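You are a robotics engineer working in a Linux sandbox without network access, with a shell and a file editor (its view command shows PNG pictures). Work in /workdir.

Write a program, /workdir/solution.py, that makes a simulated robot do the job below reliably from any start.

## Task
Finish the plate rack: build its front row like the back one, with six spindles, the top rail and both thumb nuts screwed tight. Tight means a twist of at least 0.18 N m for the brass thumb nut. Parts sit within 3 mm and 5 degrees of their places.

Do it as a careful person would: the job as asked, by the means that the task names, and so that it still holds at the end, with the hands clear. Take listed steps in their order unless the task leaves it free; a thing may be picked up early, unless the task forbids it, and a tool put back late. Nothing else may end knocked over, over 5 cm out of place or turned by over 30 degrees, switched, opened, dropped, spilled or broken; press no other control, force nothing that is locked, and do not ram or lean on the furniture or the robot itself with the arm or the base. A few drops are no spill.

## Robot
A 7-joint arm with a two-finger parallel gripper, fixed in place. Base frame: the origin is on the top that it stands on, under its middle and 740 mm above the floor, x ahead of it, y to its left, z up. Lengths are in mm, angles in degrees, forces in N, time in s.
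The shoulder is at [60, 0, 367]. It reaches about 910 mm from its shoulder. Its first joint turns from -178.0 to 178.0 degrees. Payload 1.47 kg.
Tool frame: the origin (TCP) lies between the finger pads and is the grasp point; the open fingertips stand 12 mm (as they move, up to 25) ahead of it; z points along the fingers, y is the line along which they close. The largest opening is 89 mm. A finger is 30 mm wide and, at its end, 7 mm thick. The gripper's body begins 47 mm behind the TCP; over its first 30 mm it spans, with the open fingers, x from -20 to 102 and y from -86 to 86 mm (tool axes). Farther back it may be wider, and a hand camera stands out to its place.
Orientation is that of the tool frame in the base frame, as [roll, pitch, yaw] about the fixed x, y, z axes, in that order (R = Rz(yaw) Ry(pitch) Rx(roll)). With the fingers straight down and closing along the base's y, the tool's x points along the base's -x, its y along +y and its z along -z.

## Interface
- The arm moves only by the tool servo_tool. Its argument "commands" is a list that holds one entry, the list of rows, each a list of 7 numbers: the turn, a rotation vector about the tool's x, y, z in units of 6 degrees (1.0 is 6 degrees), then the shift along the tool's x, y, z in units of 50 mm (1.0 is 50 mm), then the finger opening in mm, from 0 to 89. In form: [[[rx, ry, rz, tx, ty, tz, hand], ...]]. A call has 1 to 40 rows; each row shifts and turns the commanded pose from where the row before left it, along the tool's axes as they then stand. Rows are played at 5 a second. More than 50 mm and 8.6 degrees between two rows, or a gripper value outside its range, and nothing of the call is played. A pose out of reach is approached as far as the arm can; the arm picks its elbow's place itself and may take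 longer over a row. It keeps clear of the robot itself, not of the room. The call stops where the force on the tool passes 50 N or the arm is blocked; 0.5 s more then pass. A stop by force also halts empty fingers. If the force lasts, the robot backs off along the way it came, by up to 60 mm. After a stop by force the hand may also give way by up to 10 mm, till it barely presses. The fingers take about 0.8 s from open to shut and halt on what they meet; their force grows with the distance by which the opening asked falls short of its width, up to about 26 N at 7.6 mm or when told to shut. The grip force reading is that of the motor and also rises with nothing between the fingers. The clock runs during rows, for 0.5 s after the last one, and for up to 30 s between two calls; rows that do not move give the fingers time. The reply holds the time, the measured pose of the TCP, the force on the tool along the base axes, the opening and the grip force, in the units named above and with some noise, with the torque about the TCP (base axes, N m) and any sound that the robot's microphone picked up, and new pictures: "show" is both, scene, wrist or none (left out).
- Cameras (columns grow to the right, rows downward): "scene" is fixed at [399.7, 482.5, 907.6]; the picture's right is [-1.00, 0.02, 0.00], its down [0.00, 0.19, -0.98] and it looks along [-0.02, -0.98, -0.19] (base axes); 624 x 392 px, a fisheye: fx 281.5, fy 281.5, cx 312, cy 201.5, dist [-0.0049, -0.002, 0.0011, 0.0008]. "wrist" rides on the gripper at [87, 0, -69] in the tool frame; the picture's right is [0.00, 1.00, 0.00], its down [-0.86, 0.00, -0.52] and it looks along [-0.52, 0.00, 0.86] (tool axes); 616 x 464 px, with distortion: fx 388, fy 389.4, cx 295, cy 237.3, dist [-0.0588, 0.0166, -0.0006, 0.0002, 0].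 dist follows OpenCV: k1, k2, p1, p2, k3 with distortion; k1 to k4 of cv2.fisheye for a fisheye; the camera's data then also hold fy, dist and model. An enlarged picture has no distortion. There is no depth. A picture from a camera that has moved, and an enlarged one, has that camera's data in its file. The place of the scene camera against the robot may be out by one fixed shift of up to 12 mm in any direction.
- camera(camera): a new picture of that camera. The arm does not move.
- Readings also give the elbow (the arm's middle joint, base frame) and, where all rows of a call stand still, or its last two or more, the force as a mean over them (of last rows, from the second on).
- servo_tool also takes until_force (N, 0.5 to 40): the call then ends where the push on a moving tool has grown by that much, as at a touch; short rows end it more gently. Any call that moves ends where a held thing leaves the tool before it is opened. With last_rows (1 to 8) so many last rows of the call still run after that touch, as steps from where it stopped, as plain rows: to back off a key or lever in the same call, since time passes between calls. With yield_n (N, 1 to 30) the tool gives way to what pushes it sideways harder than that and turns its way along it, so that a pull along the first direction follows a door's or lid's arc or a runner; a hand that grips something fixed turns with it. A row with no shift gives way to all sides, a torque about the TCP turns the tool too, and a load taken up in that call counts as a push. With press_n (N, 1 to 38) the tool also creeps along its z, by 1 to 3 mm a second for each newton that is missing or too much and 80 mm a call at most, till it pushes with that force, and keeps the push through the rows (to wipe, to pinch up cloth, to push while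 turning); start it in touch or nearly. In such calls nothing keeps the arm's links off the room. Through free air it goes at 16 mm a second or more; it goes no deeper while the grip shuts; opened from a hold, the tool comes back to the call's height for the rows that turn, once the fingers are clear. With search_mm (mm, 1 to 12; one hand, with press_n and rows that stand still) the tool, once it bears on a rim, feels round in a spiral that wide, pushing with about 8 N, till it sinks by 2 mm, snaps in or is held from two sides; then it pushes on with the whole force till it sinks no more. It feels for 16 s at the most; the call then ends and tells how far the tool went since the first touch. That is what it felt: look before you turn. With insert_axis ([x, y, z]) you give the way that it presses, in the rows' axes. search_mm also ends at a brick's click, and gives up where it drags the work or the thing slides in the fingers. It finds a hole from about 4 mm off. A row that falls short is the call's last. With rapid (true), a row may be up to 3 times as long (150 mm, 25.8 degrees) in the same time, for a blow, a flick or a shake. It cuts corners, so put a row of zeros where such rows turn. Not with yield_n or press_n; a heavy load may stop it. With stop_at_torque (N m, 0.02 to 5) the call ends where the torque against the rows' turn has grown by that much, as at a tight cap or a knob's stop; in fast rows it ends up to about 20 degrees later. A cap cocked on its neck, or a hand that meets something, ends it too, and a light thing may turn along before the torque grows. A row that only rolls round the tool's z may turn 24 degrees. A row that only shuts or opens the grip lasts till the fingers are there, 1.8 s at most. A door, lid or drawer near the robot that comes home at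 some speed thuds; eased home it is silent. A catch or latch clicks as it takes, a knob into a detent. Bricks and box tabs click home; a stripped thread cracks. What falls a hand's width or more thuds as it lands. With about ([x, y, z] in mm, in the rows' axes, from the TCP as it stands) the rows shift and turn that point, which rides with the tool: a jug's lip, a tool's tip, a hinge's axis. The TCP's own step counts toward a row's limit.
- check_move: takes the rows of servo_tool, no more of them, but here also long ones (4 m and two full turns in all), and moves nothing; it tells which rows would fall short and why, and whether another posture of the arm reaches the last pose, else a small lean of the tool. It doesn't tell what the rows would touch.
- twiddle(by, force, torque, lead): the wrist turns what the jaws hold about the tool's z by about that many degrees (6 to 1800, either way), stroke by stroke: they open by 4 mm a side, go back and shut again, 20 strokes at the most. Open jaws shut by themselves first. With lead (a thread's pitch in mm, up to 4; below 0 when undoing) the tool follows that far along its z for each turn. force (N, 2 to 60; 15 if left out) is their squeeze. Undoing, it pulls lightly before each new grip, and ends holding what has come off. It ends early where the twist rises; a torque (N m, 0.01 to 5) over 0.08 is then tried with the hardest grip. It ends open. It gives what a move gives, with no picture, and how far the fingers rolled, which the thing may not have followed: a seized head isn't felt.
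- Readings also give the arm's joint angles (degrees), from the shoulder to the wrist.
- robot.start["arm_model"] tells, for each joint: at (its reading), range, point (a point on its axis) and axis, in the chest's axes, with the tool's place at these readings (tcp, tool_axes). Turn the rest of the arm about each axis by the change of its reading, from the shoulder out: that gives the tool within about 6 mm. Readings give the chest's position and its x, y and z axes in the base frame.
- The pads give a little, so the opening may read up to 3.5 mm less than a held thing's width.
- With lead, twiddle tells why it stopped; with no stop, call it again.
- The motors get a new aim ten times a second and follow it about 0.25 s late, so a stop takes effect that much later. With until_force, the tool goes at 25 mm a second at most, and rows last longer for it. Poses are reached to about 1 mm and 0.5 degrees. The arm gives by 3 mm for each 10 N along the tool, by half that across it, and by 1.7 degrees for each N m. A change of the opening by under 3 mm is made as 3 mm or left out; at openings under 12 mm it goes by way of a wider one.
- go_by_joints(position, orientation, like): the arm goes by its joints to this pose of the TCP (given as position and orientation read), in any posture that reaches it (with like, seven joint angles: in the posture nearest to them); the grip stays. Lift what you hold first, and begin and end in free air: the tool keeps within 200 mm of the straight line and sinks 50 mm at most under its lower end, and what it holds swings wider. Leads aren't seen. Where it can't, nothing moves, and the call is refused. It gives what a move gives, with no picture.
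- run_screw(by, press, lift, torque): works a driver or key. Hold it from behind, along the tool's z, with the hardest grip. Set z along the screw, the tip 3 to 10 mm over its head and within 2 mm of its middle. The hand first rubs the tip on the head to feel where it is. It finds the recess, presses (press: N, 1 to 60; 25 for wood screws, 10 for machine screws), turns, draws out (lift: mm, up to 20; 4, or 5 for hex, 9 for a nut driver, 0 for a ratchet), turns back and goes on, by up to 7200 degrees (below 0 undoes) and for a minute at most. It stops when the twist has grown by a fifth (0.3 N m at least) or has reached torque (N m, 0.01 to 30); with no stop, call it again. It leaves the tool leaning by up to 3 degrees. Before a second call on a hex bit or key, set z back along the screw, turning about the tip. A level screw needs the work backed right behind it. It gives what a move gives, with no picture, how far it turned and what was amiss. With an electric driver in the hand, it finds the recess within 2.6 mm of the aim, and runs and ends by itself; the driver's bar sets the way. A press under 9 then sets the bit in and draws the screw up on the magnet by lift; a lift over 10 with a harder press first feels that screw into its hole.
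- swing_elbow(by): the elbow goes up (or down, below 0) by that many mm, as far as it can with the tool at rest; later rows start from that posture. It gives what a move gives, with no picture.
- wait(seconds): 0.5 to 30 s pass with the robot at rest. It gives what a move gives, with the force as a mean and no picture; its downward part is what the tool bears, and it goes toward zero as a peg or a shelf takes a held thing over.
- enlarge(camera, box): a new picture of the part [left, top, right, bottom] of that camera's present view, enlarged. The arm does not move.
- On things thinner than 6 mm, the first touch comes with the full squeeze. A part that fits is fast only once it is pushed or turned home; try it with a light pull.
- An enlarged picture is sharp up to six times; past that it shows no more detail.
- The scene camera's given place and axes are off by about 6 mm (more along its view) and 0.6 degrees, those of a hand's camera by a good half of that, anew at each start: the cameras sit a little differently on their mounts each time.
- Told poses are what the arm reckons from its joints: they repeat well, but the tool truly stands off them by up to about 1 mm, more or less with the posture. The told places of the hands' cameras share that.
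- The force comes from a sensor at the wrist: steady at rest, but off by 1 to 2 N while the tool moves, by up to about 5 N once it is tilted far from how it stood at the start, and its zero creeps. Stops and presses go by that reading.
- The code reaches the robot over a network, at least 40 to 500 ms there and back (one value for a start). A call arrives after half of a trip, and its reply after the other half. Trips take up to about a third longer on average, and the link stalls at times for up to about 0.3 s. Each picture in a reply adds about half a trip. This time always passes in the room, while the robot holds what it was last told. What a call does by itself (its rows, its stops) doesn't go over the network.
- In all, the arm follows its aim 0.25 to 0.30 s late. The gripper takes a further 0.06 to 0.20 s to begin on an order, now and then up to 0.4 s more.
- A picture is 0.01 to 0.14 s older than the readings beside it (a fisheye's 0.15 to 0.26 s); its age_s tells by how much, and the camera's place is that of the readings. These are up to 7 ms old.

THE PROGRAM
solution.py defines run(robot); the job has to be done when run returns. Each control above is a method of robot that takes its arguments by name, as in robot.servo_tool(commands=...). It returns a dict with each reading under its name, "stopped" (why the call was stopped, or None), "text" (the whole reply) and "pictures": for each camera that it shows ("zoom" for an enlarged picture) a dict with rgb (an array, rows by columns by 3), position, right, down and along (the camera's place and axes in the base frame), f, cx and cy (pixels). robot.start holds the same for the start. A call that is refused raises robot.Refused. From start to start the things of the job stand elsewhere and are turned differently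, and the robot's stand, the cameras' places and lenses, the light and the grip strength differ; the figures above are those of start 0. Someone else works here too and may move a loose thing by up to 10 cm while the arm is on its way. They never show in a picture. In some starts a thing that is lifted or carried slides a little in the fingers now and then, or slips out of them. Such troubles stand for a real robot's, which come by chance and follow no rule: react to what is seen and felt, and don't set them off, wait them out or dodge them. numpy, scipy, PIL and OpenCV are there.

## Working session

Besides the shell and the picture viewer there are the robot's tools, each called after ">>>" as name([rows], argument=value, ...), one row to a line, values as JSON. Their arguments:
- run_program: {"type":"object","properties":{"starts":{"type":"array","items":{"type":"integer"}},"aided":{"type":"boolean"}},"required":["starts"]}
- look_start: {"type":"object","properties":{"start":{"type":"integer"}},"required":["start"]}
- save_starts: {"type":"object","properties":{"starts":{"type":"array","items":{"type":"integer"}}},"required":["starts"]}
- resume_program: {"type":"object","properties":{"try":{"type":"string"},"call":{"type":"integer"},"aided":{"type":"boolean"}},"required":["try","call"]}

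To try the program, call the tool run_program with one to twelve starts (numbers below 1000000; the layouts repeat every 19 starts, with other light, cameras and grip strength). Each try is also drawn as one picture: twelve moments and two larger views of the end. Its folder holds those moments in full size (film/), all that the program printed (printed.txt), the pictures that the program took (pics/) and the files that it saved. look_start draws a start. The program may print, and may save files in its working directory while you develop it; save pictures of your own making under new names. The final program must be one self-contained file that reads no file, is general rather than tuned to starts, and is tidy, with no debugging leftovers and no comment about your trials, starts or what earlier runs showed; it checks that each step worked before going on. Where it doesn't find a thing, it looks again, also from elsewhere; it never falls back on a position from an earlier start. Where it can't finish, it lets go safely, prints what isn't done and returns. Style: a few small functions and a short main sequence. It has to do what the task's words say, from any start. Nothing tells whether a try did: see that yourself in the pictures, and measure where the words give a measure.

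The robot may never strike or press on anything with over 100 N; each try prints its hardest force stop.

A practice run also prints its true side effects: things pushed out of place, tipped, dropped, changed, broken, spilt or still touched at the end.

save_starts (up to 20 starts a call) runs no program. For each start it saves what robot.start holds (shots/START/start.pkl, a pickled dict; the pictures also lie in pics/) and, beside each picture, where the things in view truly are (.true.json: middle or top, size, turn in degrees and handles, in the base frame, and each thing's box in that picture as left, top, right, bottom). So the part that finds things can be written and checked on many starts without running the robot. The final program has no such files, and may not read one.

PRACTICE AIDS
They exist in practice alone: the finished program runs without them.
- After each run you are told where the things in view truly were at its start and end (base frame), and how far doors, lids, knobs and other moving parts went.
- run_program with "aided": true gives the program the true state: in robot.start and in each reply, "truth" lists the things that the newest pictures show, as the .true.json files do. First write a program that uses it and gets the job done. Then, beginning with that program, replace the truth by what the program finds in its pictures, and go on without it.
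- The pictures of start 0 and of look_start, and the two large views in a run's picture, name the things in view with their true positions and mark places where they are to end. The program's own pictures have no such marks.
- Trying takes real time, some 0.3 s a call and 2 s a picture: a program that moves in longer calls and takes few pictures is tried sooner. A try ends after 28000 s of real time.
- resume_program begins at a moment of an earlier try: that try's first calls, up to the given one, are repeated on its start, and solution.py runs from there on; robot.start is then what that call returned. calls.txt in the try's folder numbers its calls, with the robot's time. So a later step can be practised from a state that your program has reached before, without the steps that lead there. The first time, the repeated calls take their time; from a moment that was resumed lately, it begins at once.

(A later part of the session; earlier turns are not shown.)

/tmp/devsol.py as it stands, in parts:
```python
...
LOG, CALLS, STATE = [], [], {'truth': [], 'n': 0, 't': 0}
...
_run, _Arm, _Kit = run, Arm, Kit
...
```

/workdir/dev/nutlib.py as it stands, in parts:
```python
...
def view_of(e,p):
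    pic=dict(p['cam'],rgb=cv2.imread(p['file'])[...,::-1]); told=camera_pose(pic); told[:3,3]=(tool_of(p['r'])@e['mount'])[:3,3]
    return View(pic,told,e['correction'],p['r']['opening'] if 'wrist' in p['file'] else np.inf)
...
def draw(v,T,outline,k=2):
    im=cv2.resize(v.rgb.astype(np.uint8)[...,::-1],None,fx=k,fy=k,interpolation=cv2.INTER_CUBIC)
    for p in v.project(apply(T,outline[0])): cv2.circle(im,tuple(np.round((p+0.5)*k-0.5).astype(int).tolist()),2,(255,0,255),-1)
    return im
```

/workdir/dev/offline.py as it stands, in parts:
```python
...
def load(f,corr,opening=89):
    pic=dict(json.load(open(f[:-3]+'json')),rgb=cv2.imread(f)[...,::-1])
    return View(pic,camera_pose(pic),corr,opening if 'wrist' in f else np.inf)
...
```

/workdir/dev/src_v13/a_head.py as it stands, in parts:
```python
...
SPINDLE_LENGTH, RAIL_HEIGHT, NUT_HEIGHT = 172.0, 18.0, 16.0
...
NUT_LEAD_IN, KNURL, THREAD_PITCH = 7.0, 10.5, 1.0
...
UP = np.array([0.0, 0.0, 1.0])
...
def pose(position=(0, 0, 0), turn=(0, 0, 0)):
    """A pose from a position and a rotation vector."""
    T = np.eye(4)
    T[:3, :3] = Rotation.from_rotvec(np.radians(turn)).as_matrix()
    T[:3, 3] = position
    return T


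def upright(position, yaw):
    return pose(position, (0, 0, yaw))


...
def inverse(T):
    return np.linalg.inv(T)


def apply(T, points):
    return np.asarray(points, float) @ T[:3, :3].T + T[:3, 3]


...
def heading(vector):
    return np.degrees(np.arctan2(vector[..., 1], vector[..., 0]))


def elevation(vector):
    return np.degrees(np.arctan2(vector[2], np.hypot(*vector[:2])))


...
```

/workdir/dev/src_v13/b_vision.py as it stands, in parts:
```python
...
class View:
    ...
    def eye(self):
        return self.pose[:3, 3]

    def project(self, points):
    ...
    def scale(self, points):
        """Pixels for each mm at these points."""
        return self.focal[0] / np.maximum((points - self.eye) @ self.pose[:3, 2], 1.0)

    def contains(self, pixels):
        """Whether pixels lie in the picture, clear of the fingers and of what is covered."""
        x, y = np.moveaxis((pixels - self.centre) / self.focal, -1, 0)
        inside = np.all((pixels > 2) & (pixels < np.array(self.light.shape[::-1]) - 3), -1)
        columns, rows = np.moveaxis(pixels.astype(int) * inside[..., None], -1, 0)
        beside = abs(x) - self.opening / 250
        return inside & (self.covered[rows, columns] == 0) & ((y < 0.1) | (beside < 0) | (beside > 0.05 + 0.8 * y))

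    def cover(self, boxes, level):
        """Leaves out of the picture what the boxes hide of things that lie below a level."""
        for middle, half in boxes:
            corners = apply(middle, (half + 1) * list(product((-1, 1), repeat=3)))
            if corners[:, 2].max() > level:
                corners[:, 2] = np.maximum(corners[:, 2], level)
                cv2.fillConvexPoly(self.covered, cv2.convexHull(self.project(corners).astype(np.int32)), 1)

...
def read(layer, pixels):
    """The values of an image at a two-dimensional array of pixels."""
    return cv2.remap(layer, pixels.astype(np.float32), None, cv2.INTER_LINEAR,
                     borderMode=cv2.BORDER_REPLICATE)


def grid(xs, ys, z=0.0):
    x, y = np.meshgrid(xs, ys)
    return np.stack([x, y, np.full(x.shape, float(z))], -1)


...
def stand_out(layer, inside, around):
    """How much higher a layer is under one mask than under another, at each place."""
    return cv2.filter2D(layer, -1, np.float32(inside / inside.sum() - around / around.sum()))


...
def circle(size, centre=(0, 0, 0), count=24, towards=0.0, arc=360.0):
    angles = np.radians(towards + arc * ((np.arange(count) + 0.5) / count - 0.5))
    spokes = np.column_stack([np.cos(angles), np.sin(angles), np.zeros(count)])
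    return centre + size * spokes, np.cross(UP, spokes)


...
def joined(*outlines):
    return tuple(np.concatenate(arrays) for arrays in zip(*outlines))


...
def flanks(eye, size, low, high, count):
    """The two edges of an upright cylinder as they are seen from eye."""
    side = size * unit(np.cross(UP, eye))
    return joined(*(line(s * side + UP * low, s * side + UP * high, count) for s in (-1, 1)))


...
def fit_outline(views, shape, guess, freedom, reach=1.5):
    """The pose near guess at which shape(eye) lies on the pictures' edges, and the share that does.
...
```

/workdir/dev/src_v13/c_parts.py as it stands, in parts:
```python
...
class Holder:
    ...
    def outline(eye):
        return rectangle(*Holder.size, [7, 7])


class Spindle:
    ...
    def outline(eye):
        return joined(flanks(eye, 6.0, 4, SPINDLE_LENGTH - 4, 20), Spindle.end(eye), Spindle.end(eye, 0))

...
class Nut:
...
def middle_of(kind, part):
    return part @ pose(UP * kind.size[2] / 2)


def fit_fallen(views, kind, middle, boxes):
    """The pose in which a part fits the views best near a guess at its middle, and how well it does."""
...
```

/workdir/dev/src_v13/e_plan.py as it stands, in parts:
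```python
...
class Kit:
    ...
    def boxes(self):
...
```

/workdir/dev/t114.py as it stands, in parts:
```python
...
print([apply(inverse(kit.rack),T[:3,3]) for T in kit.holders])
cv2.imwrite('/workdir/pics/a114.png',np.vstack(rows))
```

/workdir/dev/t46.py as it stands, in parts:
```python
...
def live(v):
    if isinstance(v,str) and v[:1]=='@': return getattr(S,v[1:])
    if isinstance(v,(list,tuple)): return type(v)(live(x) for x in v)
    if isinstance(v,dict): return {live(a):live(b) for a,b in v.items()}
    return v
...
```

```bash
cd /workdir/dev && cat > ringlib.py <<'EOF'
from nutlib import *
from t46 import live
import time,multiprocessing as mp
R=pickle.load(open('/workdir/dev/rings.pkl','rb'))
def kit_of(e):
    kit=S._Kit(e['kit']['rack']); vars(kit).update(live(e['kit'])); kit.fallen=[]; return kit
def views_of(e): return [view_of(e,p) for p in e['ps']]
def errs(e,T):
    t=e['truth']
    return (np.linalg.norm(middle_of(Nut,T)[:3,3]-t['centre']),90-elevation(T[:3,2])-t['tilt']) if t else (np.nan,np.nan)
def evaluate(f,out,only=None):
    global _f; _f=f
    ks=only or range(len(R))
    with mp.Pool(2) as p: res=p.map(_one,ks,1)
    pickle.dump(dict(zip(ks,res)),open(out,'wb'))
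    pos=[(k,r) for k,r in zip(ks,res) if R[k]['truth']]; neg=[(k,r) for k,r in zip(ks,res) if not R[k]['truth']]
    bad=[(k,r) for k,r in pos if r[2]>3 or abs(r[3])>12]
    for k,r in bad: print('BAD',k,R[k]['name'],'tilt',R[k]['truth']['tilt'],'guess off',np.linalg.norm(R[k]['truth']['centre']-R[k]['guess']).round(1),np.array(r[1:4]))
    good=[r for k,r in pos if not(r[2]>3 or abs(r[3])>12)]
    print('good',len(good),'of',len(pos),'scores',np.percentile([r[1] for r in good],[0,2,10,50]),'err',np.percentile(np.abs([r[2:4] for r in good]),[50,90],axis=0).T.tolist(),'time',np.mean([r[4] for r in res]).round(1))
    if neg: print('neg',sorted([(round(float(r[1]),2),k) for k,r in neg])[-8:])
def _one(k):
    e=R[k]; v=views_of(e); t=time.time(); T,s=_f(v,pose(e['guess']),kit_of(e).boxes()); S.LOG.clear()
    return (T,s,*errs(e,T),time.time()-t)
def sheet(ks,res,name):
    rows=[]
    for k in ks:
        T=res[k][0]; row=[]
        for v in views_of(R[k]):
            c=v.project(R[k]['truth']['centre'] if R[k]['truth'] else R[k]['guess']); h=int(24*v.scale(R[k]['guess']))
            im=draw(v,T,Nut.outline(apply(inverse(T),v.eye)),1); im=cv2.getRectSubPix(im,(2*h,2*h),tuple(map(float,c))); row.append(cv2.resize(im,(190,190)))
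        while len(row)<4: row.append(np.zeros_like(row[0]))
        cv2.putText(row[0],f"{k} t{R[k]['truth']['tilt'] if R[k]['truth'] else '-'} s{res[k][1]:.2f}",(3,16),0,0.55,(0,255,0),2); rows.append(np.hstack(row))
    if len(rows)%2: rows.append(np.zeros_like(rows[0]))
    cv2.imwrite('/workdir/pics/'+name,np.vstack([np.hstack(rows[i:i+2]) for i in range(0,len(rows),2)]))
EOF
cat > t117.py <<'EOF'
from ringlib import *
def f(v,m,b): return fit_fallen(v,Nut,m,b)
evaluate(f,'res_old.pkl')
EOF
time OMP_NUM_THREADS=1 timeout 3000 python t117.py
```

```text
BAD 21 042/122:378 tilt 0 guess off 8.7 [ 0.6   2.73 16.37]
BAD 27 045/144:448 tilt 0 guess off 17.8 [  0.61   5.08 173.97]
BAD 53 046/170:432 tilt 0 guess off 25.3 [ 0.34 24.89 68.57]
BAD 60 046/170:673 tilt 0 guess off 24.8 [ 0.29 15.76 74.05]
BAD 68 046/170:947 tilt 0 guess off 23.9 [ 0.24 25.52 71.62]
BAD 92 053/176:876 tilt 0 guess off 23.1 [  0.2   24.84 111.02]
BAD 97 053/176:1101 tilt 0 guess off 24.5 [ 0.21 22.71 65.83]
BAD 111 057/212:472 tilt 90 guess off 5.9 [  0.46   2.61 -12.71]
BAD 117 057/213:505 tilt 90 guess off 7.6 [0.54 7.21 1.36]
BAD 119 057/213:586 tilt 90 guess off 6.0 [0.59 7.19 2.14]
BAD 120 057/213:625 tilt 90 guess off 6.7 [0.53 7.36 1.15]
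BAD 125 057/215:458 tilt 0 guess off 7.9 [  0.42   5.57 170.02]
BAD 178 058/213:32 tilt 90 guess off 7.3 [0.53 7.41 1.3 ]
BAD 199 061/226:458 tilt 90 guess off 5.3 [  0.53   6.28 -11.18]
BAD 200 061/226:540 tilt 90 guess off 6.9 [ 0.55  5.2  23.84]
BAD 201 061/226:596 tilt 90 guess off 5.3 [ 0.58  5.38 24.27]
BAD 202 061/226:657 tilt 90 guess off 6.9 [ 0.59  8.94 14.95]
BAD 212 061/229:866 tilt 180 guess off 14.4 [  0.38   9.46 -75.26]
BAD 214 061/229:910 tilt 180 guess off 14.5 [   0.56    3.98 -141.8 ]
BAD 216 061/229:1006 tilt 135 guess off 6.4 [  0.52   4.09 -92.71]
BAD 220 061/232:1005 tilt 180 guess off 2.0 [   0.54    2.92 -170.06]
BAD 222 061/232:1081 tilt 180 guess off 1.7 [   0.51    2.52 -179.09]
BAD 223 061/232:1118 tilt 180 guess off 2.1 [   0.6     3.35 -178.09]
BAD 260 074/268:30 tilt 122 guess off 7.6 [  0.46   7.72 -58.28]
good 138 of 162 scores [0.44 0.5  0.58 0.74] err [[0.9701287482803607, 1.7654613964355743], [0.00019891103406877164, 1.5887910765453097]] time 4.1
neg [(0.36, 229), (0.38, 233), (0.44, 240), (0.51, 250), (0.52, 242), (0.52, 243), (0.57, 113), (0.75, 147)]
real	9m13.542s
user	17m28.127s
sys	0m3.656s
```

```bash
cd /workdir/dev && python - <<'EOF'
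from ringlib import *
res=pickle.load(open('res_old.pkl','rb'))
sheet([21,27,53,111,117,125,199,200,202,212,214,216,220,260],res,'a117.png')
EOF
```

```text
(no output)
```

View /workdir/pics/a117.png

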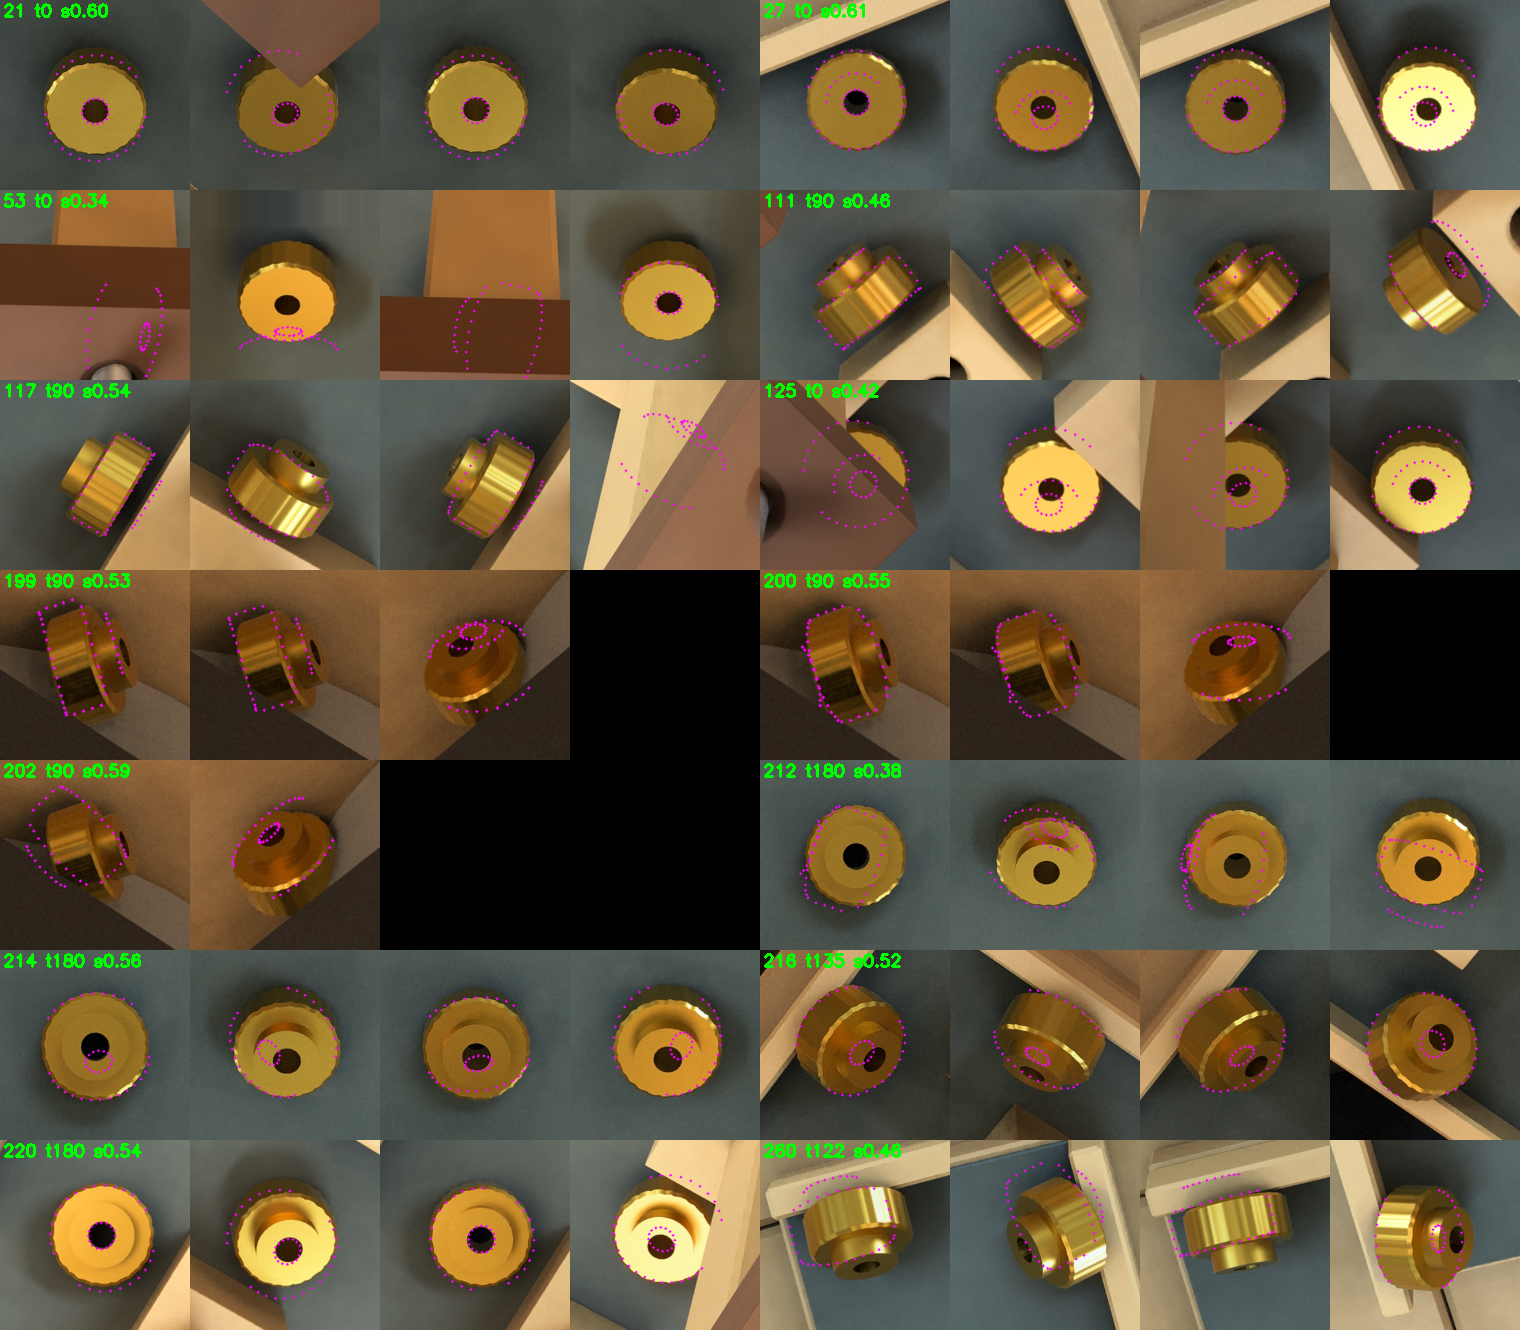

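```bash
cd /workdir/dev && python - <<'EOF'
from ringlib import *
rows=[]
for k in [21,27,111,117,125,199,212,216,220,260]:
    row=[]
    for v in views_of(R[k]):
        c=v.project(R[k]['truth']['centre']); h=int(34*v.scale(R[k]['guess']))
        hue=v.smooth@np.float32((0,1,-1)); im=cv2.applyColorMap(np.clip((hue+0.2)/1.6*255,0,255).astype(np.uint8),cv2.COLORMAP_TURBO)
        row.append(cv2.resize(cv2.getRectSubPix(im,(2*h,2*h),tuple(map(float,c))),(180,180)))
    while len(row)<4: row.append(np.zeros_like(row[0]))
    cv2.putText(row[0],f"{k}",(3,16),0,0.55,(255,255,255),2); rows.append(np.hstack(row))
im=np.vstack([np.hstack(rows[i:i+2]) for i in range(0,len(rows),2)])
bar=cv2.applyColorMap(np.tile(np.linspace(0,255,im.shape[1]).astype(np.uint8),(24,1)),cv2.COLORMAP_TURBO)
for x in np.arange(0,1.4,0.2): cv2.putText(bar,f'{x:.1f}',(int((x+0.2)/1.6*im.shape[1]),18),0,0.55,(255,255,255),2)
cv2.imwrite('/workdir/pics/a118.png',np.vstack([im,bar]))
EOF
```

```text
(no output)
```

View /workdir/pics/a118.png

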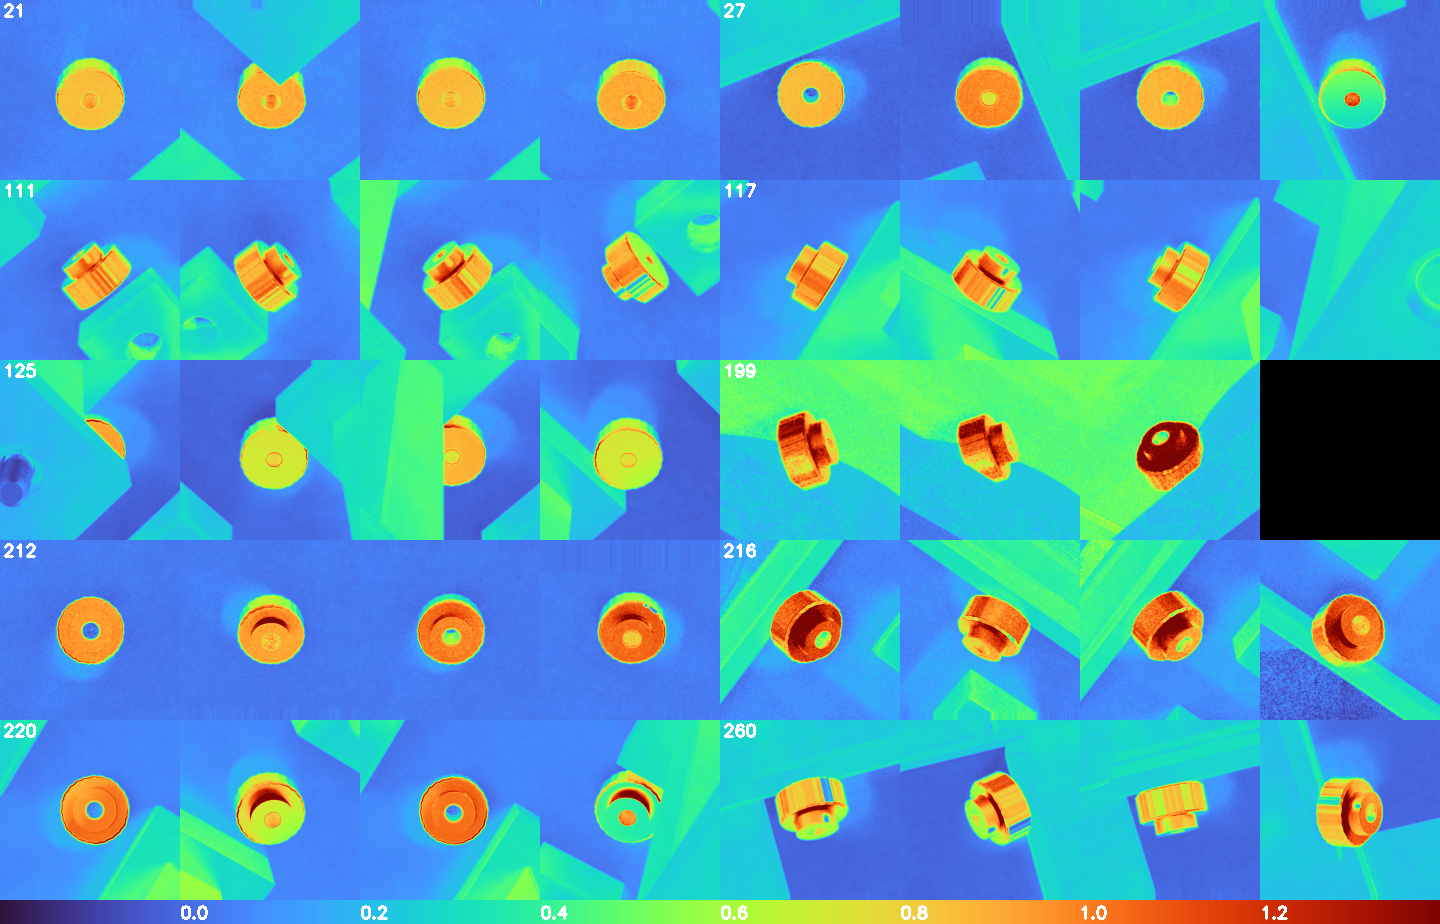

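```bash
cd /workdir/dev && cat > t119.py <<'EOF'
from ringlib import *
import os
CAP=float(os.environ.get('CAP',0.9)); BAND=int(os.environ.get('BAND',7))
AXES=[upright((0,0,0),yaw)@pose(turn=(0,tilt,0)) for tilt in range(0,181,15) for yaw in np.linspace(0,360,1+int(23*np.sin(np.radians(tilt))),False)]
def silhouettes(views,middle):
    span=np.arange(-24,25,1.5)
    places=middle[:3,3]+np.concatenate([grid(span,span,z) for z in span])
    rims=np.reshape([circle(size,UP*(z-8))[0] for size,z in((12.5,5),(12.5,16),(7.5,0),(7.5,5))],(2,-1,3))
    scores=np.zeros((len(AXES),*places.shape[:2]),np.float32)
    for view in views:
        scale=view.scale(middle[:3,3]); 
        layer=cv2.resize(np.minimum(view.tint@np.float32(Nut.hue),CAP),None,fx=1/scale,fy=1/scale,interpolation=cv2.INTER_AREA)
        pixels=(view.project(places)+0.5)/scale-0.5
        for score,turn in zip(scores,AXES):
            inside=np.zeros((41,41),np.uint8)
            for piece in (view.project(apply(middle@turn,rims))-view.project(middle[:3,3]))/scale+20:
                cv2.fillConvexPoly(inside,cv2.convexHull(np.int32(piece*16)),1,shift=4)
            around=cv2.dilate(inside,cv2.getStructuringElement(cv2.MORPH_ELLIPSE,(BAND,BAND)))-inside
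            score+=read(stand_out(layer,inside,around),pixels)/len(views)
    best=scores.reshape(len(AXES),-1)
    return [(pose(places.reshape(-1,3)[s.argmax()])@T,s.max()) for s,T in zip(best,AXES)]
def f(v,m,b):
    T,s=max(silhouettes(v,m),key=lambda g:g[1]); return T@pose(-UP*8),s
if __name__=='__main__':
    evaluate(f,'res_sil.pkl')
EOF
time OMP_NUM_THREADS=1 timeout 3000 python t119.py | cut -c1-200
```

```text
BAD 1 030/47:376 tilt 0 guess off 1.6 [  0.61   4.85 165.  ]
BAD 2 031/100:584 tilt 0 guess off 1.7 [  0.53   4.96 165.  ]
BAD 3 031/100:621 tilt 0 guess off 1.2 [  0.53   5.23 165.  ]
BAD 4 031/100:660 tilt 0 guess off 0.4 [  0.53   4.76 165.  ]
BAD 5 031/100:700 tilt 0 guess off 0.6 [  0.53   4.6  180.  ]
BAD 6 031/100:739 tilt 0 guess off 1.0 [  0.54   5.06 180.  ]
BAD 10 031/104:689 tilt 0 guess off 3.4 [ 0.64  0.48 15.  ]
BAD 11 031/104:736 tilt 0 guess off 3.9 [  0.64   4.45 135.  ]
BAD 12 031/108:565 tilt 0 guess off 2.5 [  0.7    5.63 165.  ]
BAD 13 031/108:610 tilt 0 guess off 2.4 [ 0.7   2.21 15.  ]
BAD 15 035/127:310 tilt 180 guess off 2.9 [  0.59   2.   -45.  ]
BAD 19 035/128:320 tilt 0 guess off 1.9 [  0.64   6.17 165.  ]
BAD 20 035/130:305 tilt 0 guess off 7.9 [  0.55   7.85 180.  ]
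BAD 21 042/122:378 tilt 0 guess off 8.7 [  0.64   5.8  150.  ]
BAD 22 045/143:335 tilt 180 guess off 1.7 [   0.59    4.68 -135.  ]
BAD 25 045/143:497 tilt 0 guess off 6.8 [ 0.65  0.79 15.  ]
BAD 26 045/144:351 tilt 0 guess off 9.5 [  0.6    6.49 180.  ]
BAD 27 045/144:448 tilt 0 guess off 17.8 [  0.59   6.02 135.  ]
BAD 28 045/144:494 tilt 0 guess off 2.7 [ 0.57  2.18 15.  ]
BAD 29 045/146:317 tilt 0 guess off 8.7 [  0.54   7.18 135.  ]
BAD 30 045/151:559 tilt 0 guess off 5.6 [  0.62   3.88 165.  ]
BAD 31 046/160:385 tilt 0 guess off 0.9 [  0.58   5.41 180.  ]
BAD 51 046/170:373 tilt 0 guess off 2.4 [  0.49   4.44 135.  ]
BAD 52 046/170:420 tilt 0 guess off 1.2 [ 0.41  3.44 90.  ]
BAD 53 046/170:432 tilt 0 guess off 25.3 [  0.33   4.56 150.  ]
BAD 59 046/170:661 tilt 0 guess off 1.3 [  0.41   5.64 180.  ]
BAD 60 046/170:673 tilt 0 guess off 24.8 [  0.32   5.47 180.  ]
BAD 66 046/170:902 tilt 0 guess off 1.2 [ 0.42  3.2  90.  ]
BAD 67 046/170:935 tilt 0 guess off 1.4 [ 0.43  4.05 90.  ]
BAD 68 046/170:947 tilt 0 guess off 23.9 [ 0.35  4.11 90.  ]
BAD 74 047/170:34 tilt 0 guess off 1.0 [ 0.38  3.85 90.  ]
BAD 75 047/170:87 tilt 0 guess off 1.3 [ 0.53  0.74 15.  ]
BAD 78 049/160:132 tilt 0 guess off 1.4 [  0.58   4.74 180.  ]
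BAD 81 049/160:277 tilt 0 guess off 1.0 [  0.59   5.29 180.  ]
BAD 82 050/160:36 tilt 0 guess off 8.0 [ 0.62  0.89 15.  ]
BAD 84 053/176:390 tilt 0 guess off 0.4 [ 0.62  0.45 15.  ]
BAD 92 053/176:876 tilt 0 guess off 23.1 [  0.5    4.85 165.  ]
BAD 97 053/176:1101 tilt 0 guess off 24.5 [  0.5    5.04 165.  ]
BAD 106 053/179:440 tilt 0 guess off 6.6 [  0.52   5.14 165.  ]
BAD 107 053/179:491 tilt 0 guess off 1.8 [ 0.51  1.1  15.  ]
BAD 108 053/179:542 tilt 44 guess off 5.7 [  0.6    2.64 -29.  ]
BAD 110 054/190:394 tilt 0 guess off 7.8 [  0.73   6.16 165.  ]
BAD 112 057/212:525 tilt 0 guess off 2.3 [ 0.6   3.69 15.  ]
BAD 115 057/212:693 tilt 0 guess off 7.6 [ 0.6   3.08 15.  ]
BAD 116 057/213:458 tilt 0 guess off 4.6 [  0.38   7.29 165.  ]
BAD 117 057/213:505 tilt 90 guess off 7.6 [ 0.4   3.28 -0.  ]
BAD 118 057/213:548 tilt 90 guess off 4.5 [ 0.41  3.09 -0.  ]
BAD 119 057/213:586 tilt 90 guess off 6.0 [ 0.4   3.26 -0.  ]
BAD 120 057/213:625 tilt 90 guess off 6.7 [ 0.39  4.09 -0.  ]
BAD 121 057/214:455 tilt 180 guess off 2.2 [  0.35   1.27 -15.  ]
BAD 124 057/214:626 tilt 0 guess off 8.0 [  0.5   6.9 180. ]
BAD 125 057/215:458 tilt 0 guess off 7.9 [  0.4    6.76 150.  ]
BAD 126 057/215:510 tilt 180 guess off 7.1 [   0.41    3.11 -135.  ]
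BAD 130 057/216:441 tilt 0 guess off 2.3 [ 0.54  1.35 15.  ]
BAD 133 057/217:487 tilt 90 guess off 4.2 [ 0.54  2.19 15.  ]
BAD 137 057/218:496 tilt 180 guess off 2.7 [   0.5     2.26 -180.  ]
BAD 140 057/218:653 tilt 180 guess off 2.7 [   0.36    2.85 -165.  ]
BAD 141 057/218:700 tilt 109 guess off 6.3 [ 0.45  4.56 11.  ]
BAD 143 057/218:794 tilt 0 guess off 5.6 [  0.62   7.07 180.  ]
BAD 144 057/219:524 tilt 0 guess off 2.0 [ 0.67  1.95 15.  ]
BAD 155 057/220:412 tilt 0 guess off 6.4 [  0.55   6.35 180.  ]
BAD 156 057/220:523 tilt 180 guess off 2.6 [   0.64    4.02 -165.  ]
BAD 158 057/220:626 tilt 0 guess off 2.6 [ 0.64  1.61 15.  ]
BAD 160 057/220:747 tilt 0 guess off 6.6 [ 0.64  0.68 15.  ]
BAD 161 057/221:474 tilt 0 guess off 9.8 [  0.53   6.51 165.  ]
BAD 163 057/221:581 tilt 0 guess off 10.1 [  0.66   7.27 135.  ]
BAD 164 057/222:434 tilt 0 guess off 2.8 [ 0.62  1.87 15.  ]
BAD 167 057/222:598 tilt 0 guess off 7.9 [  0.67   6.42 165.  ]
BAD 170 057/222:717 tilt 0 guess off 1.7 [ 0.67  2.51 15.  ]
BAD 172 057/222:876 tilt 0 guess off 8.0 [  0.64   6.72 135.  ]
BAD 173 057/223:469 tilt 180 guess off 0.7 [  0.64   1.88 -15.  ]
BAD 175 057/223:547 tilt 180 guess off 0.9 [  0.65   0.83 -15.  ]
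BAD 176 057/223:586 tilt 180 guess off 0.8 [  0.65   1.71 -15.  ]
BAD 177 057/223:624 tilt 180 guess off 8.2 [  0.64   1.16 -15.  ]
BAD 178 058/213:32 tilt 90 guess off 7.3 [ 0.4   3.54 -0.  ]
BAD 179 058/213:137 tilt 180 guess off 5.1 [  0.69   1.33 -15.  ]
BAD 181 058/213:242 tilt 0 guess off 3.1 [  0.71   8.33 150.  ]
BAD 182 059/217:23 tilt 90 guess off 3.9 [ 0.54  2.02 15.  ]
BAD 184 060/223:31 tilt 180 guess off 1.2 [   0.63    4.2  -165.  ]
BAD 186 060/223:124 tilt 0 guess off 1.6 [ 0.58  1.92 15.  ]
BAD 187 061/224:468 tilt 180 guess off 3.6 [  0.55   2.55 -15.  ]
BAD 189 061/224:566 tilt 0 guess off 2.3 [  0.7    6.62 165.  ]
BAD 195 061/225:564 tilt 0 guess off 3.7 [ 0.65  1.15 15.  ]
BAD 196 061/225:617 tilt 180 guess off 7.0 [   0.66    4.17 -165.  ]
BAD 198 061/225:712 tilt 0 guess off 1.4 [ 0.62  1.97 15.  ]
BAD 203 061/228:671 tilt 0 guess off 2.3 [ 0.62  2.31 15.  ]
BAD 205 061/228:774 tilt 180 guess off 3.6 [  0.25   1.6  -15.  ]
BAD 208 061/229:613 tilt 0 guess off 8.9 [  0.51   5.91 180.  ]
BAD 209 061/229:665 tilt 180 guess off 0.9 [  0.64   2.72 -15.  ]
BAD 211 061/229:811 tilt 0 guess off 0.8 [ 0.7   2.75 15.  ]
BAD 214 061/229:910 tilt 180 guess off 14.5 [   0.69    3.59 -165.  ]
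BAD 217 061/229:1079 tilt 180 guess off 1.7 [   0.66    2.64 -165.  ]
BAD 219 061/232:969 tilt 180 guess off 1.5 [  0.53   2.7  -45.  ]
BAD 220 061/232:1005 tilt 180 guess off 2.0 [   0.53    4.88 -165.  ]
BAD 221 061/232:1040 tilt 180 guess off 1.7 [  0.53   2.65 -45.  ]
BAD 222 061/232:1081 tilt 180 guess off 1.7 [  0.51   2.34 -15.  ]
BAD 224 061/233:584 tilt 44 guess off 5.4 [ 0.65  5.41 91.  ]
BAD 225 061/233:633 tilt 0 guess off 2.6 [ 0.64  2.69 15.  ]
BAD 226 061/233:689 tilt 41 guess off 4.5 [ 0.45  3.82 94.  ]
BAD 227 061/234:501 tilt 0 guess off 0.8 [ 0.68  1.47 15.  ]
BAD 259 072/256:471 tilt 0 guess off 1.3 [ 0.48  1.4  15.  ]
good 61 of 162 scores [0.25 0.25 0.43 0.52] err [[1.4285506872260019, 2.474569500566472], [1.4210854715202004e-14, 4.0]] time 0.9
neg [(0.15, 243), (0.24, 101), (0.25, 87), (0.25, 91), (0.25, 96), (0.25, 105), (0.42, 113), (0.51, 168)]
real	2m15.879s
user	4m10.487s
sys	0m4.086s
```

```bash
cd /workdir/dev && cat > t120.py <<'EOF'
from ringlib import *
import os
AXES=[upright((0,0,0),yaw)@pose(turn=(0,tilt,0)) for tilt,step in((0,360),(20,60),(42,30),(66,24),(90,20),(114,24),(138,30),(160,60),(180,360)) for yaw in range(0,360,step)]
rims=np.reshape([circle(size,UP*(z-8))[0] for size,z in((12.5,5),(12.5,16),(7.5,0),(7.5,5))],(2,-1,3))
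def sil(views,middles,shifts):
    scores=np.zeros((len(middles),*shifts.shape[:2]),np.float32)
    for view in views:
        scale=view.scale(middles[0][:3,3])
        layer=cv2.resize(np.minimum(view.tint@np.float32(Nut.hue),0.9),None,fx=1/scale,fy=1/scale,interpolation=cv2.INTER_AREA)
        for score,m in zip(scores,middles):
            inside=np.zeros((41,41),np.uint8)
            for piece in (view.project(apply(m,rims))-view.project(m[:3,3]))/scale+20:
                cv2.fillConvexPoly(inside,cv2.convexHull(np.int32(piece*16)),1,shift=4)
            around=cv2.dilate(inside,cv2.getStructuringElement(cv2.MORPH_ELLIPSE,(7,7)))-inside
            score+=read(stand_out(layer,inside,around),(view.project(m[:3,3]+shifts)+0.5)/scale-0.5)/len(views)
    return scores.reshape(len(middles),-1)
def full(eye):
    slope = elevation(eye - UP * KNURL)
    face, rim, other_rim = (UP * (KNURL + np.copysign(1, slope) * z) for z in (5.5, 5, -5))
    edges = [(circle(12.2, face, 16, heading(-eye), 180), 0 < slope < 60 or slope<-40),
             (circle(12.65, rim, 16, heading(-eye), 180), slope >= 60),
             (circle(12.4, rim, 10, heading(eye), 150), abs(slope) < 75),
             (circle(12.65, other_rim if np.hypot(*eye[:2]) > 12 else rim, 10, heading(eye), 120), True),
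             (circle(3.3, UP * NUT_HEIGHT * (slope > 0), 16), abs(slope) > 18),
             (circle(7.5, UP * 0, 10, heading(eye), 150), slope < 18),
             (circle(7.5, UP * 0, 8, heading(-eye), 150), slope < -10),
             (flanks(eye, 7.5, 1, 4, 2), -55 < slope < 18),
             (flanks(eye, 12.6, 7, 14, 4), abs(slope) < 55)]
    return joined(*(edge for edge, seen in edges if seen))
span=np.arange(-24,25,1.5); CUBE=np.concatenate([grid(span,span,z) for z in span])
def one(k):
    e=R[k]; views=views_of(e); middle=pose(e['guess'])
    ms=[middle@T for T in AXES]; sc=sil(views,ms,CUBE)
    ms=[pose(CUBE.reshape(-1,3)[s.argmax()])@m for s,m in zip(sc,ms)]; top=sc.max(1)
    order=[0,len(AXES)-1]+[i for i in np.argsort(-top)[:18] if 0<i<len(AXES)-1]
    for v in views: v.cover(kit_of(e).boxes(),ms[top.argmax()][2,3]+15)
    out={}
    for name,shape in(('old',Nut.outline),('full',full)):
        fits=[]
        for i in order+[0,len(AXES)-1]:
            turns=10 if len(fits)<len(order) else 0.01
            part=ms[i]@pose(-UP*8)
            for reach in (2.5,1.2): part,share=fit_outline(views,shape,part,(3,3,3,turns,turns,0.01),reach)
            shown=np.mean([v.contains(v.project(apply(part,Nut.outline(UP*400)[0]))) for v in views])
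            fits.append([part,share,shown,top[i],*errs(e,part)])
        s2=sil(views,[middle_of(Nut,f[0]) for f in fits],np.zeros((1,1,3)))[:,0]
        out[name]=[f+[s] for f,s in zip(fits,s2)]
    return out
if __name__=='__main__':
    with mp.Pool(2) as p: res=p.map(one,range(len(R)),1)
    pickle.dump(res,open('res120.pkl','wb'))
EOF
cat > t121.py <<'EOF'
from ringlib import *
res=pickle.load(open('res120.pkl','rb'))
for name in('old','full'):
  for lam in(0,0.25,0.5,1,2):
    for bonus in(0,0.05):
        bad=[];good=[];neg=[]
        for k,r in enumerate(res):
            fs=r[name]; top=max(f[6] for f in fs)
            i=max(range(len(fs)),key=lambda i:fs[i][1]*fs[i][2]**0.3+lam*fs[i][6]+bonus*(i>=len(fs)-2)); f=fs[i]
            if not R[k]['truth']: neg.append((round(f[1]*f[2]**0.3,2),round(f[6],2),k))
            elif f[4]>3 or abs(f[5])>12: bad.append(k)
            else: good.append((f[1]*f[2]**0.3,f[6]))
        print(name,lam,bonus,len(bad),bad[:14],np.percentile(good,[0,5,50],axis=0).T.round(2).tolist())
print([tuple(map(float,n)) for n in sorted(neg)[-10:]])
EOF
time OMP_NUM_THREADS=1 timeout 3000 python t120.py; python t121.py
```

```text
old 0 0 10 [187, 199, 200, 209, 212, 217, 219, 220, 221, 222] [[0.44, 0.51, 0.69], [0.25, 0.35, 0.56]]
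old 0 0.05 5 [199, 200, 212, 220, 222] [[0.44, 0.51, 0.68], [0.25, 0.35, 0.56]]
old 0.25 0 10 [187, 199, 200, 209, 212, 217, 219, 220, 221, 222] [[0.44, 0.51, 0.69], [0.25, 0.35, 0.56]]
old 0.25 0.05 6 [199, 200, 212, 220, 221, 222] [[0.44, 0.51, 0.68], [0.25, 0.35, 0.56]]
old 0.5 0 8 [187, 199, 200, 217, 219, 220, 221, 222] [[0.44, 0.52, 0.69], [0.25, 0.35, 0.56]]
old 0.5 0.05 6 [199, 200, 212, 220, 221, 222] [[0.44, 0.51, 0.68], [0.25, 0.35, 0.56]]
old 1 0 7 [187, 200, 217, 219, 220, 221, 222] [[0.44, 0.51, 0.69], [0.25, 0.35, 0.56]]
old 1 0.05 5 [200, 212, 220, 221, 222] [[0.44, 0.51, 0.68], [0.25, 0.35, 0.56]]
old 2 0 7 [187, 217, 219, 220, 221, 222, 223] [[0.44, 0.51, 0.69], [0.25, 0.35, 0.56]]
old 2 0.05 5 [212, 220, 221, 222, 223] [[0.44, 0.51, 0.68], [0.25, 0.35, 0.56]]
full 0 0 15 [7, 22, 156, 179, 187, 207, 209, 212, 214, 217, 219, 220, 221, 222] [[0.43, 0.49, 0.65], [0.25, 0.36, 0.55]]
full 0 0.05 9 [187, 212, 214, 217, 219, 220, 221, 222, 223] [[0.38, 0.47, 0.64], [0.25, 0.35, 0.56]]
full 0.25 0 15 [7, 22, 156, 179, 187, 207, 209, 212, 214, 217, 219, 220, 221, 222] [[0.43, 0.49, 0.65], [0.25, 0.36, 0.55]]
full 0.25 0.05 9 [187, 212, 214, 217, 219, 220, 221, 222, 223] [[0.38, 0.47, 0.64], [0.25, 0.35, 0.56]]
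full 0.5 0 15 [7, 22, 156, 179, 187, 207, 209, 212, 214, 217, 219, 220, 221, 222] [[0.43, 0.49, 0.65], [0.25, 0.36, 0.56]]
full 0.5 0.05 9 [187, 212, 214, 217, 219, 220, 221, 222, 223] [[0.38, 0.47, 0.64], [0.25, 0.36, 0.56]]
full 1 0 14 [7, 22, 179, 187, 207, 209, 212, 214, 217, 219, 220, 221, 222, 223] [[0.43, 0.49, 0.65], [0.25, 0.37, 0.56]]
full 1 0.05 9 [187, 212, 214, 217, 219, 220, 221, 222, 223] [[0.38, 0.47, 0.64], [0.25, 0.36, 0.56]]
full 2 0 12 [22, 179, 187, 207, 212, 214, 217, 219, 220, 221, 222, 223] [[0.43, 0.49, 0.65], [0.25, 0.37, 0.56]]
full 2 0.05 9 [187, 212, 214, 217, 219, 220, 221, 222, 223] [[0.38, 0.47, 0.64], [0.25, 0.36, 0.56]]
[(0.32, 0.14000000059604645, 230.0), (0.32, 0.30000001192092896, 96.0), (0.33, 0.10999999940395355, 54.0), (0.33, 0.10999999940395355, 61.0), (0.37, 0.11999999731779099, 229.0), (0.39, 0.1599999964237213, 243.0), (0.4, 0.05000000074505806, 191.0), (0.45, 0.4300000071525574, 113.0), (0.55, 0.10999999940395355, 69.0), (0.63, 0.5199999809265137, 168.0)]
real	9m35.122s
user	18m25.343s
sys	0m2.895s
```

```bash
cd /workdir/dev && python - <<'EOF'
from ringlib import *
res=pickle.load(open('res120.pkl','rb'))
rows=[]
for k in (212,220,221,222,187):
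    fs=res[k]['old']; best=max(fs,key=lambda f:f[1])
    print(k,'upright',np.array(fs[-2][1:]),'down',np.array(fs[-1][1:]),'best',np.array(best[1:]))
    row=[]
    for T in (fs[-1][0],best[0]):
      for v in views_of(R[k]):
        c=v.project(R[k]['truth']['centre']); h=int(17*v.scale(R[k]['guess']))
        im=draw(v,T,Nut.outline(apply(inverse(T),v.eye)),1); im=cv2.getRectSubPix(im,(2*h,2*h),tuple(map(float,c))); row.append(cv2.resize(im,(220,220)))
    while len(row)<8: row.append(np.zeros_like(row[0]))
    rows.append(np.hstack(row))
cv2.imwrite('/workdir/pics/a121.png',np.vstack(rows))
EOF
```

```text
212 upright [   0.64    1.      0.68    4.17 -180.      0.69] down [ 0.62  1.    0.69  0.9  -0.    0.69] best [   0.64    1.      0.68    4.17 -180.      0.69]
220 upright [   0.41    0.94    0.52    3.41 -180.      0.52] down [ 0.49  0.95  0.51  0.91 -0.    0.52] best [   0.55    0.93    0.52    5.42 -169.24    0.53]
221 upright [   0.52    0.93    0.52    4.39 -180.      0.53] down [ 0.51  0.95  0.51  1.11 -0.    0.52] best [   0.57    0.93    0.52    5.6  -167.52    0.52]
222 upright [   0.49    0.94    0.5     4.36 -180.      0.49] down [ 0.4   0.95  0.49  1.25 -0.    0.51] best [   0.51    0.96    0.5     3.69 -177.16    0.49]
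187 upright [   0.64    0.8     0.54    4.8  -180.      0.55] down [ 0.69  0.82  0.54  1.25 -0.    0.56] best [   0.73    0.81    0.55    3.98 -175.18    0.55]
```

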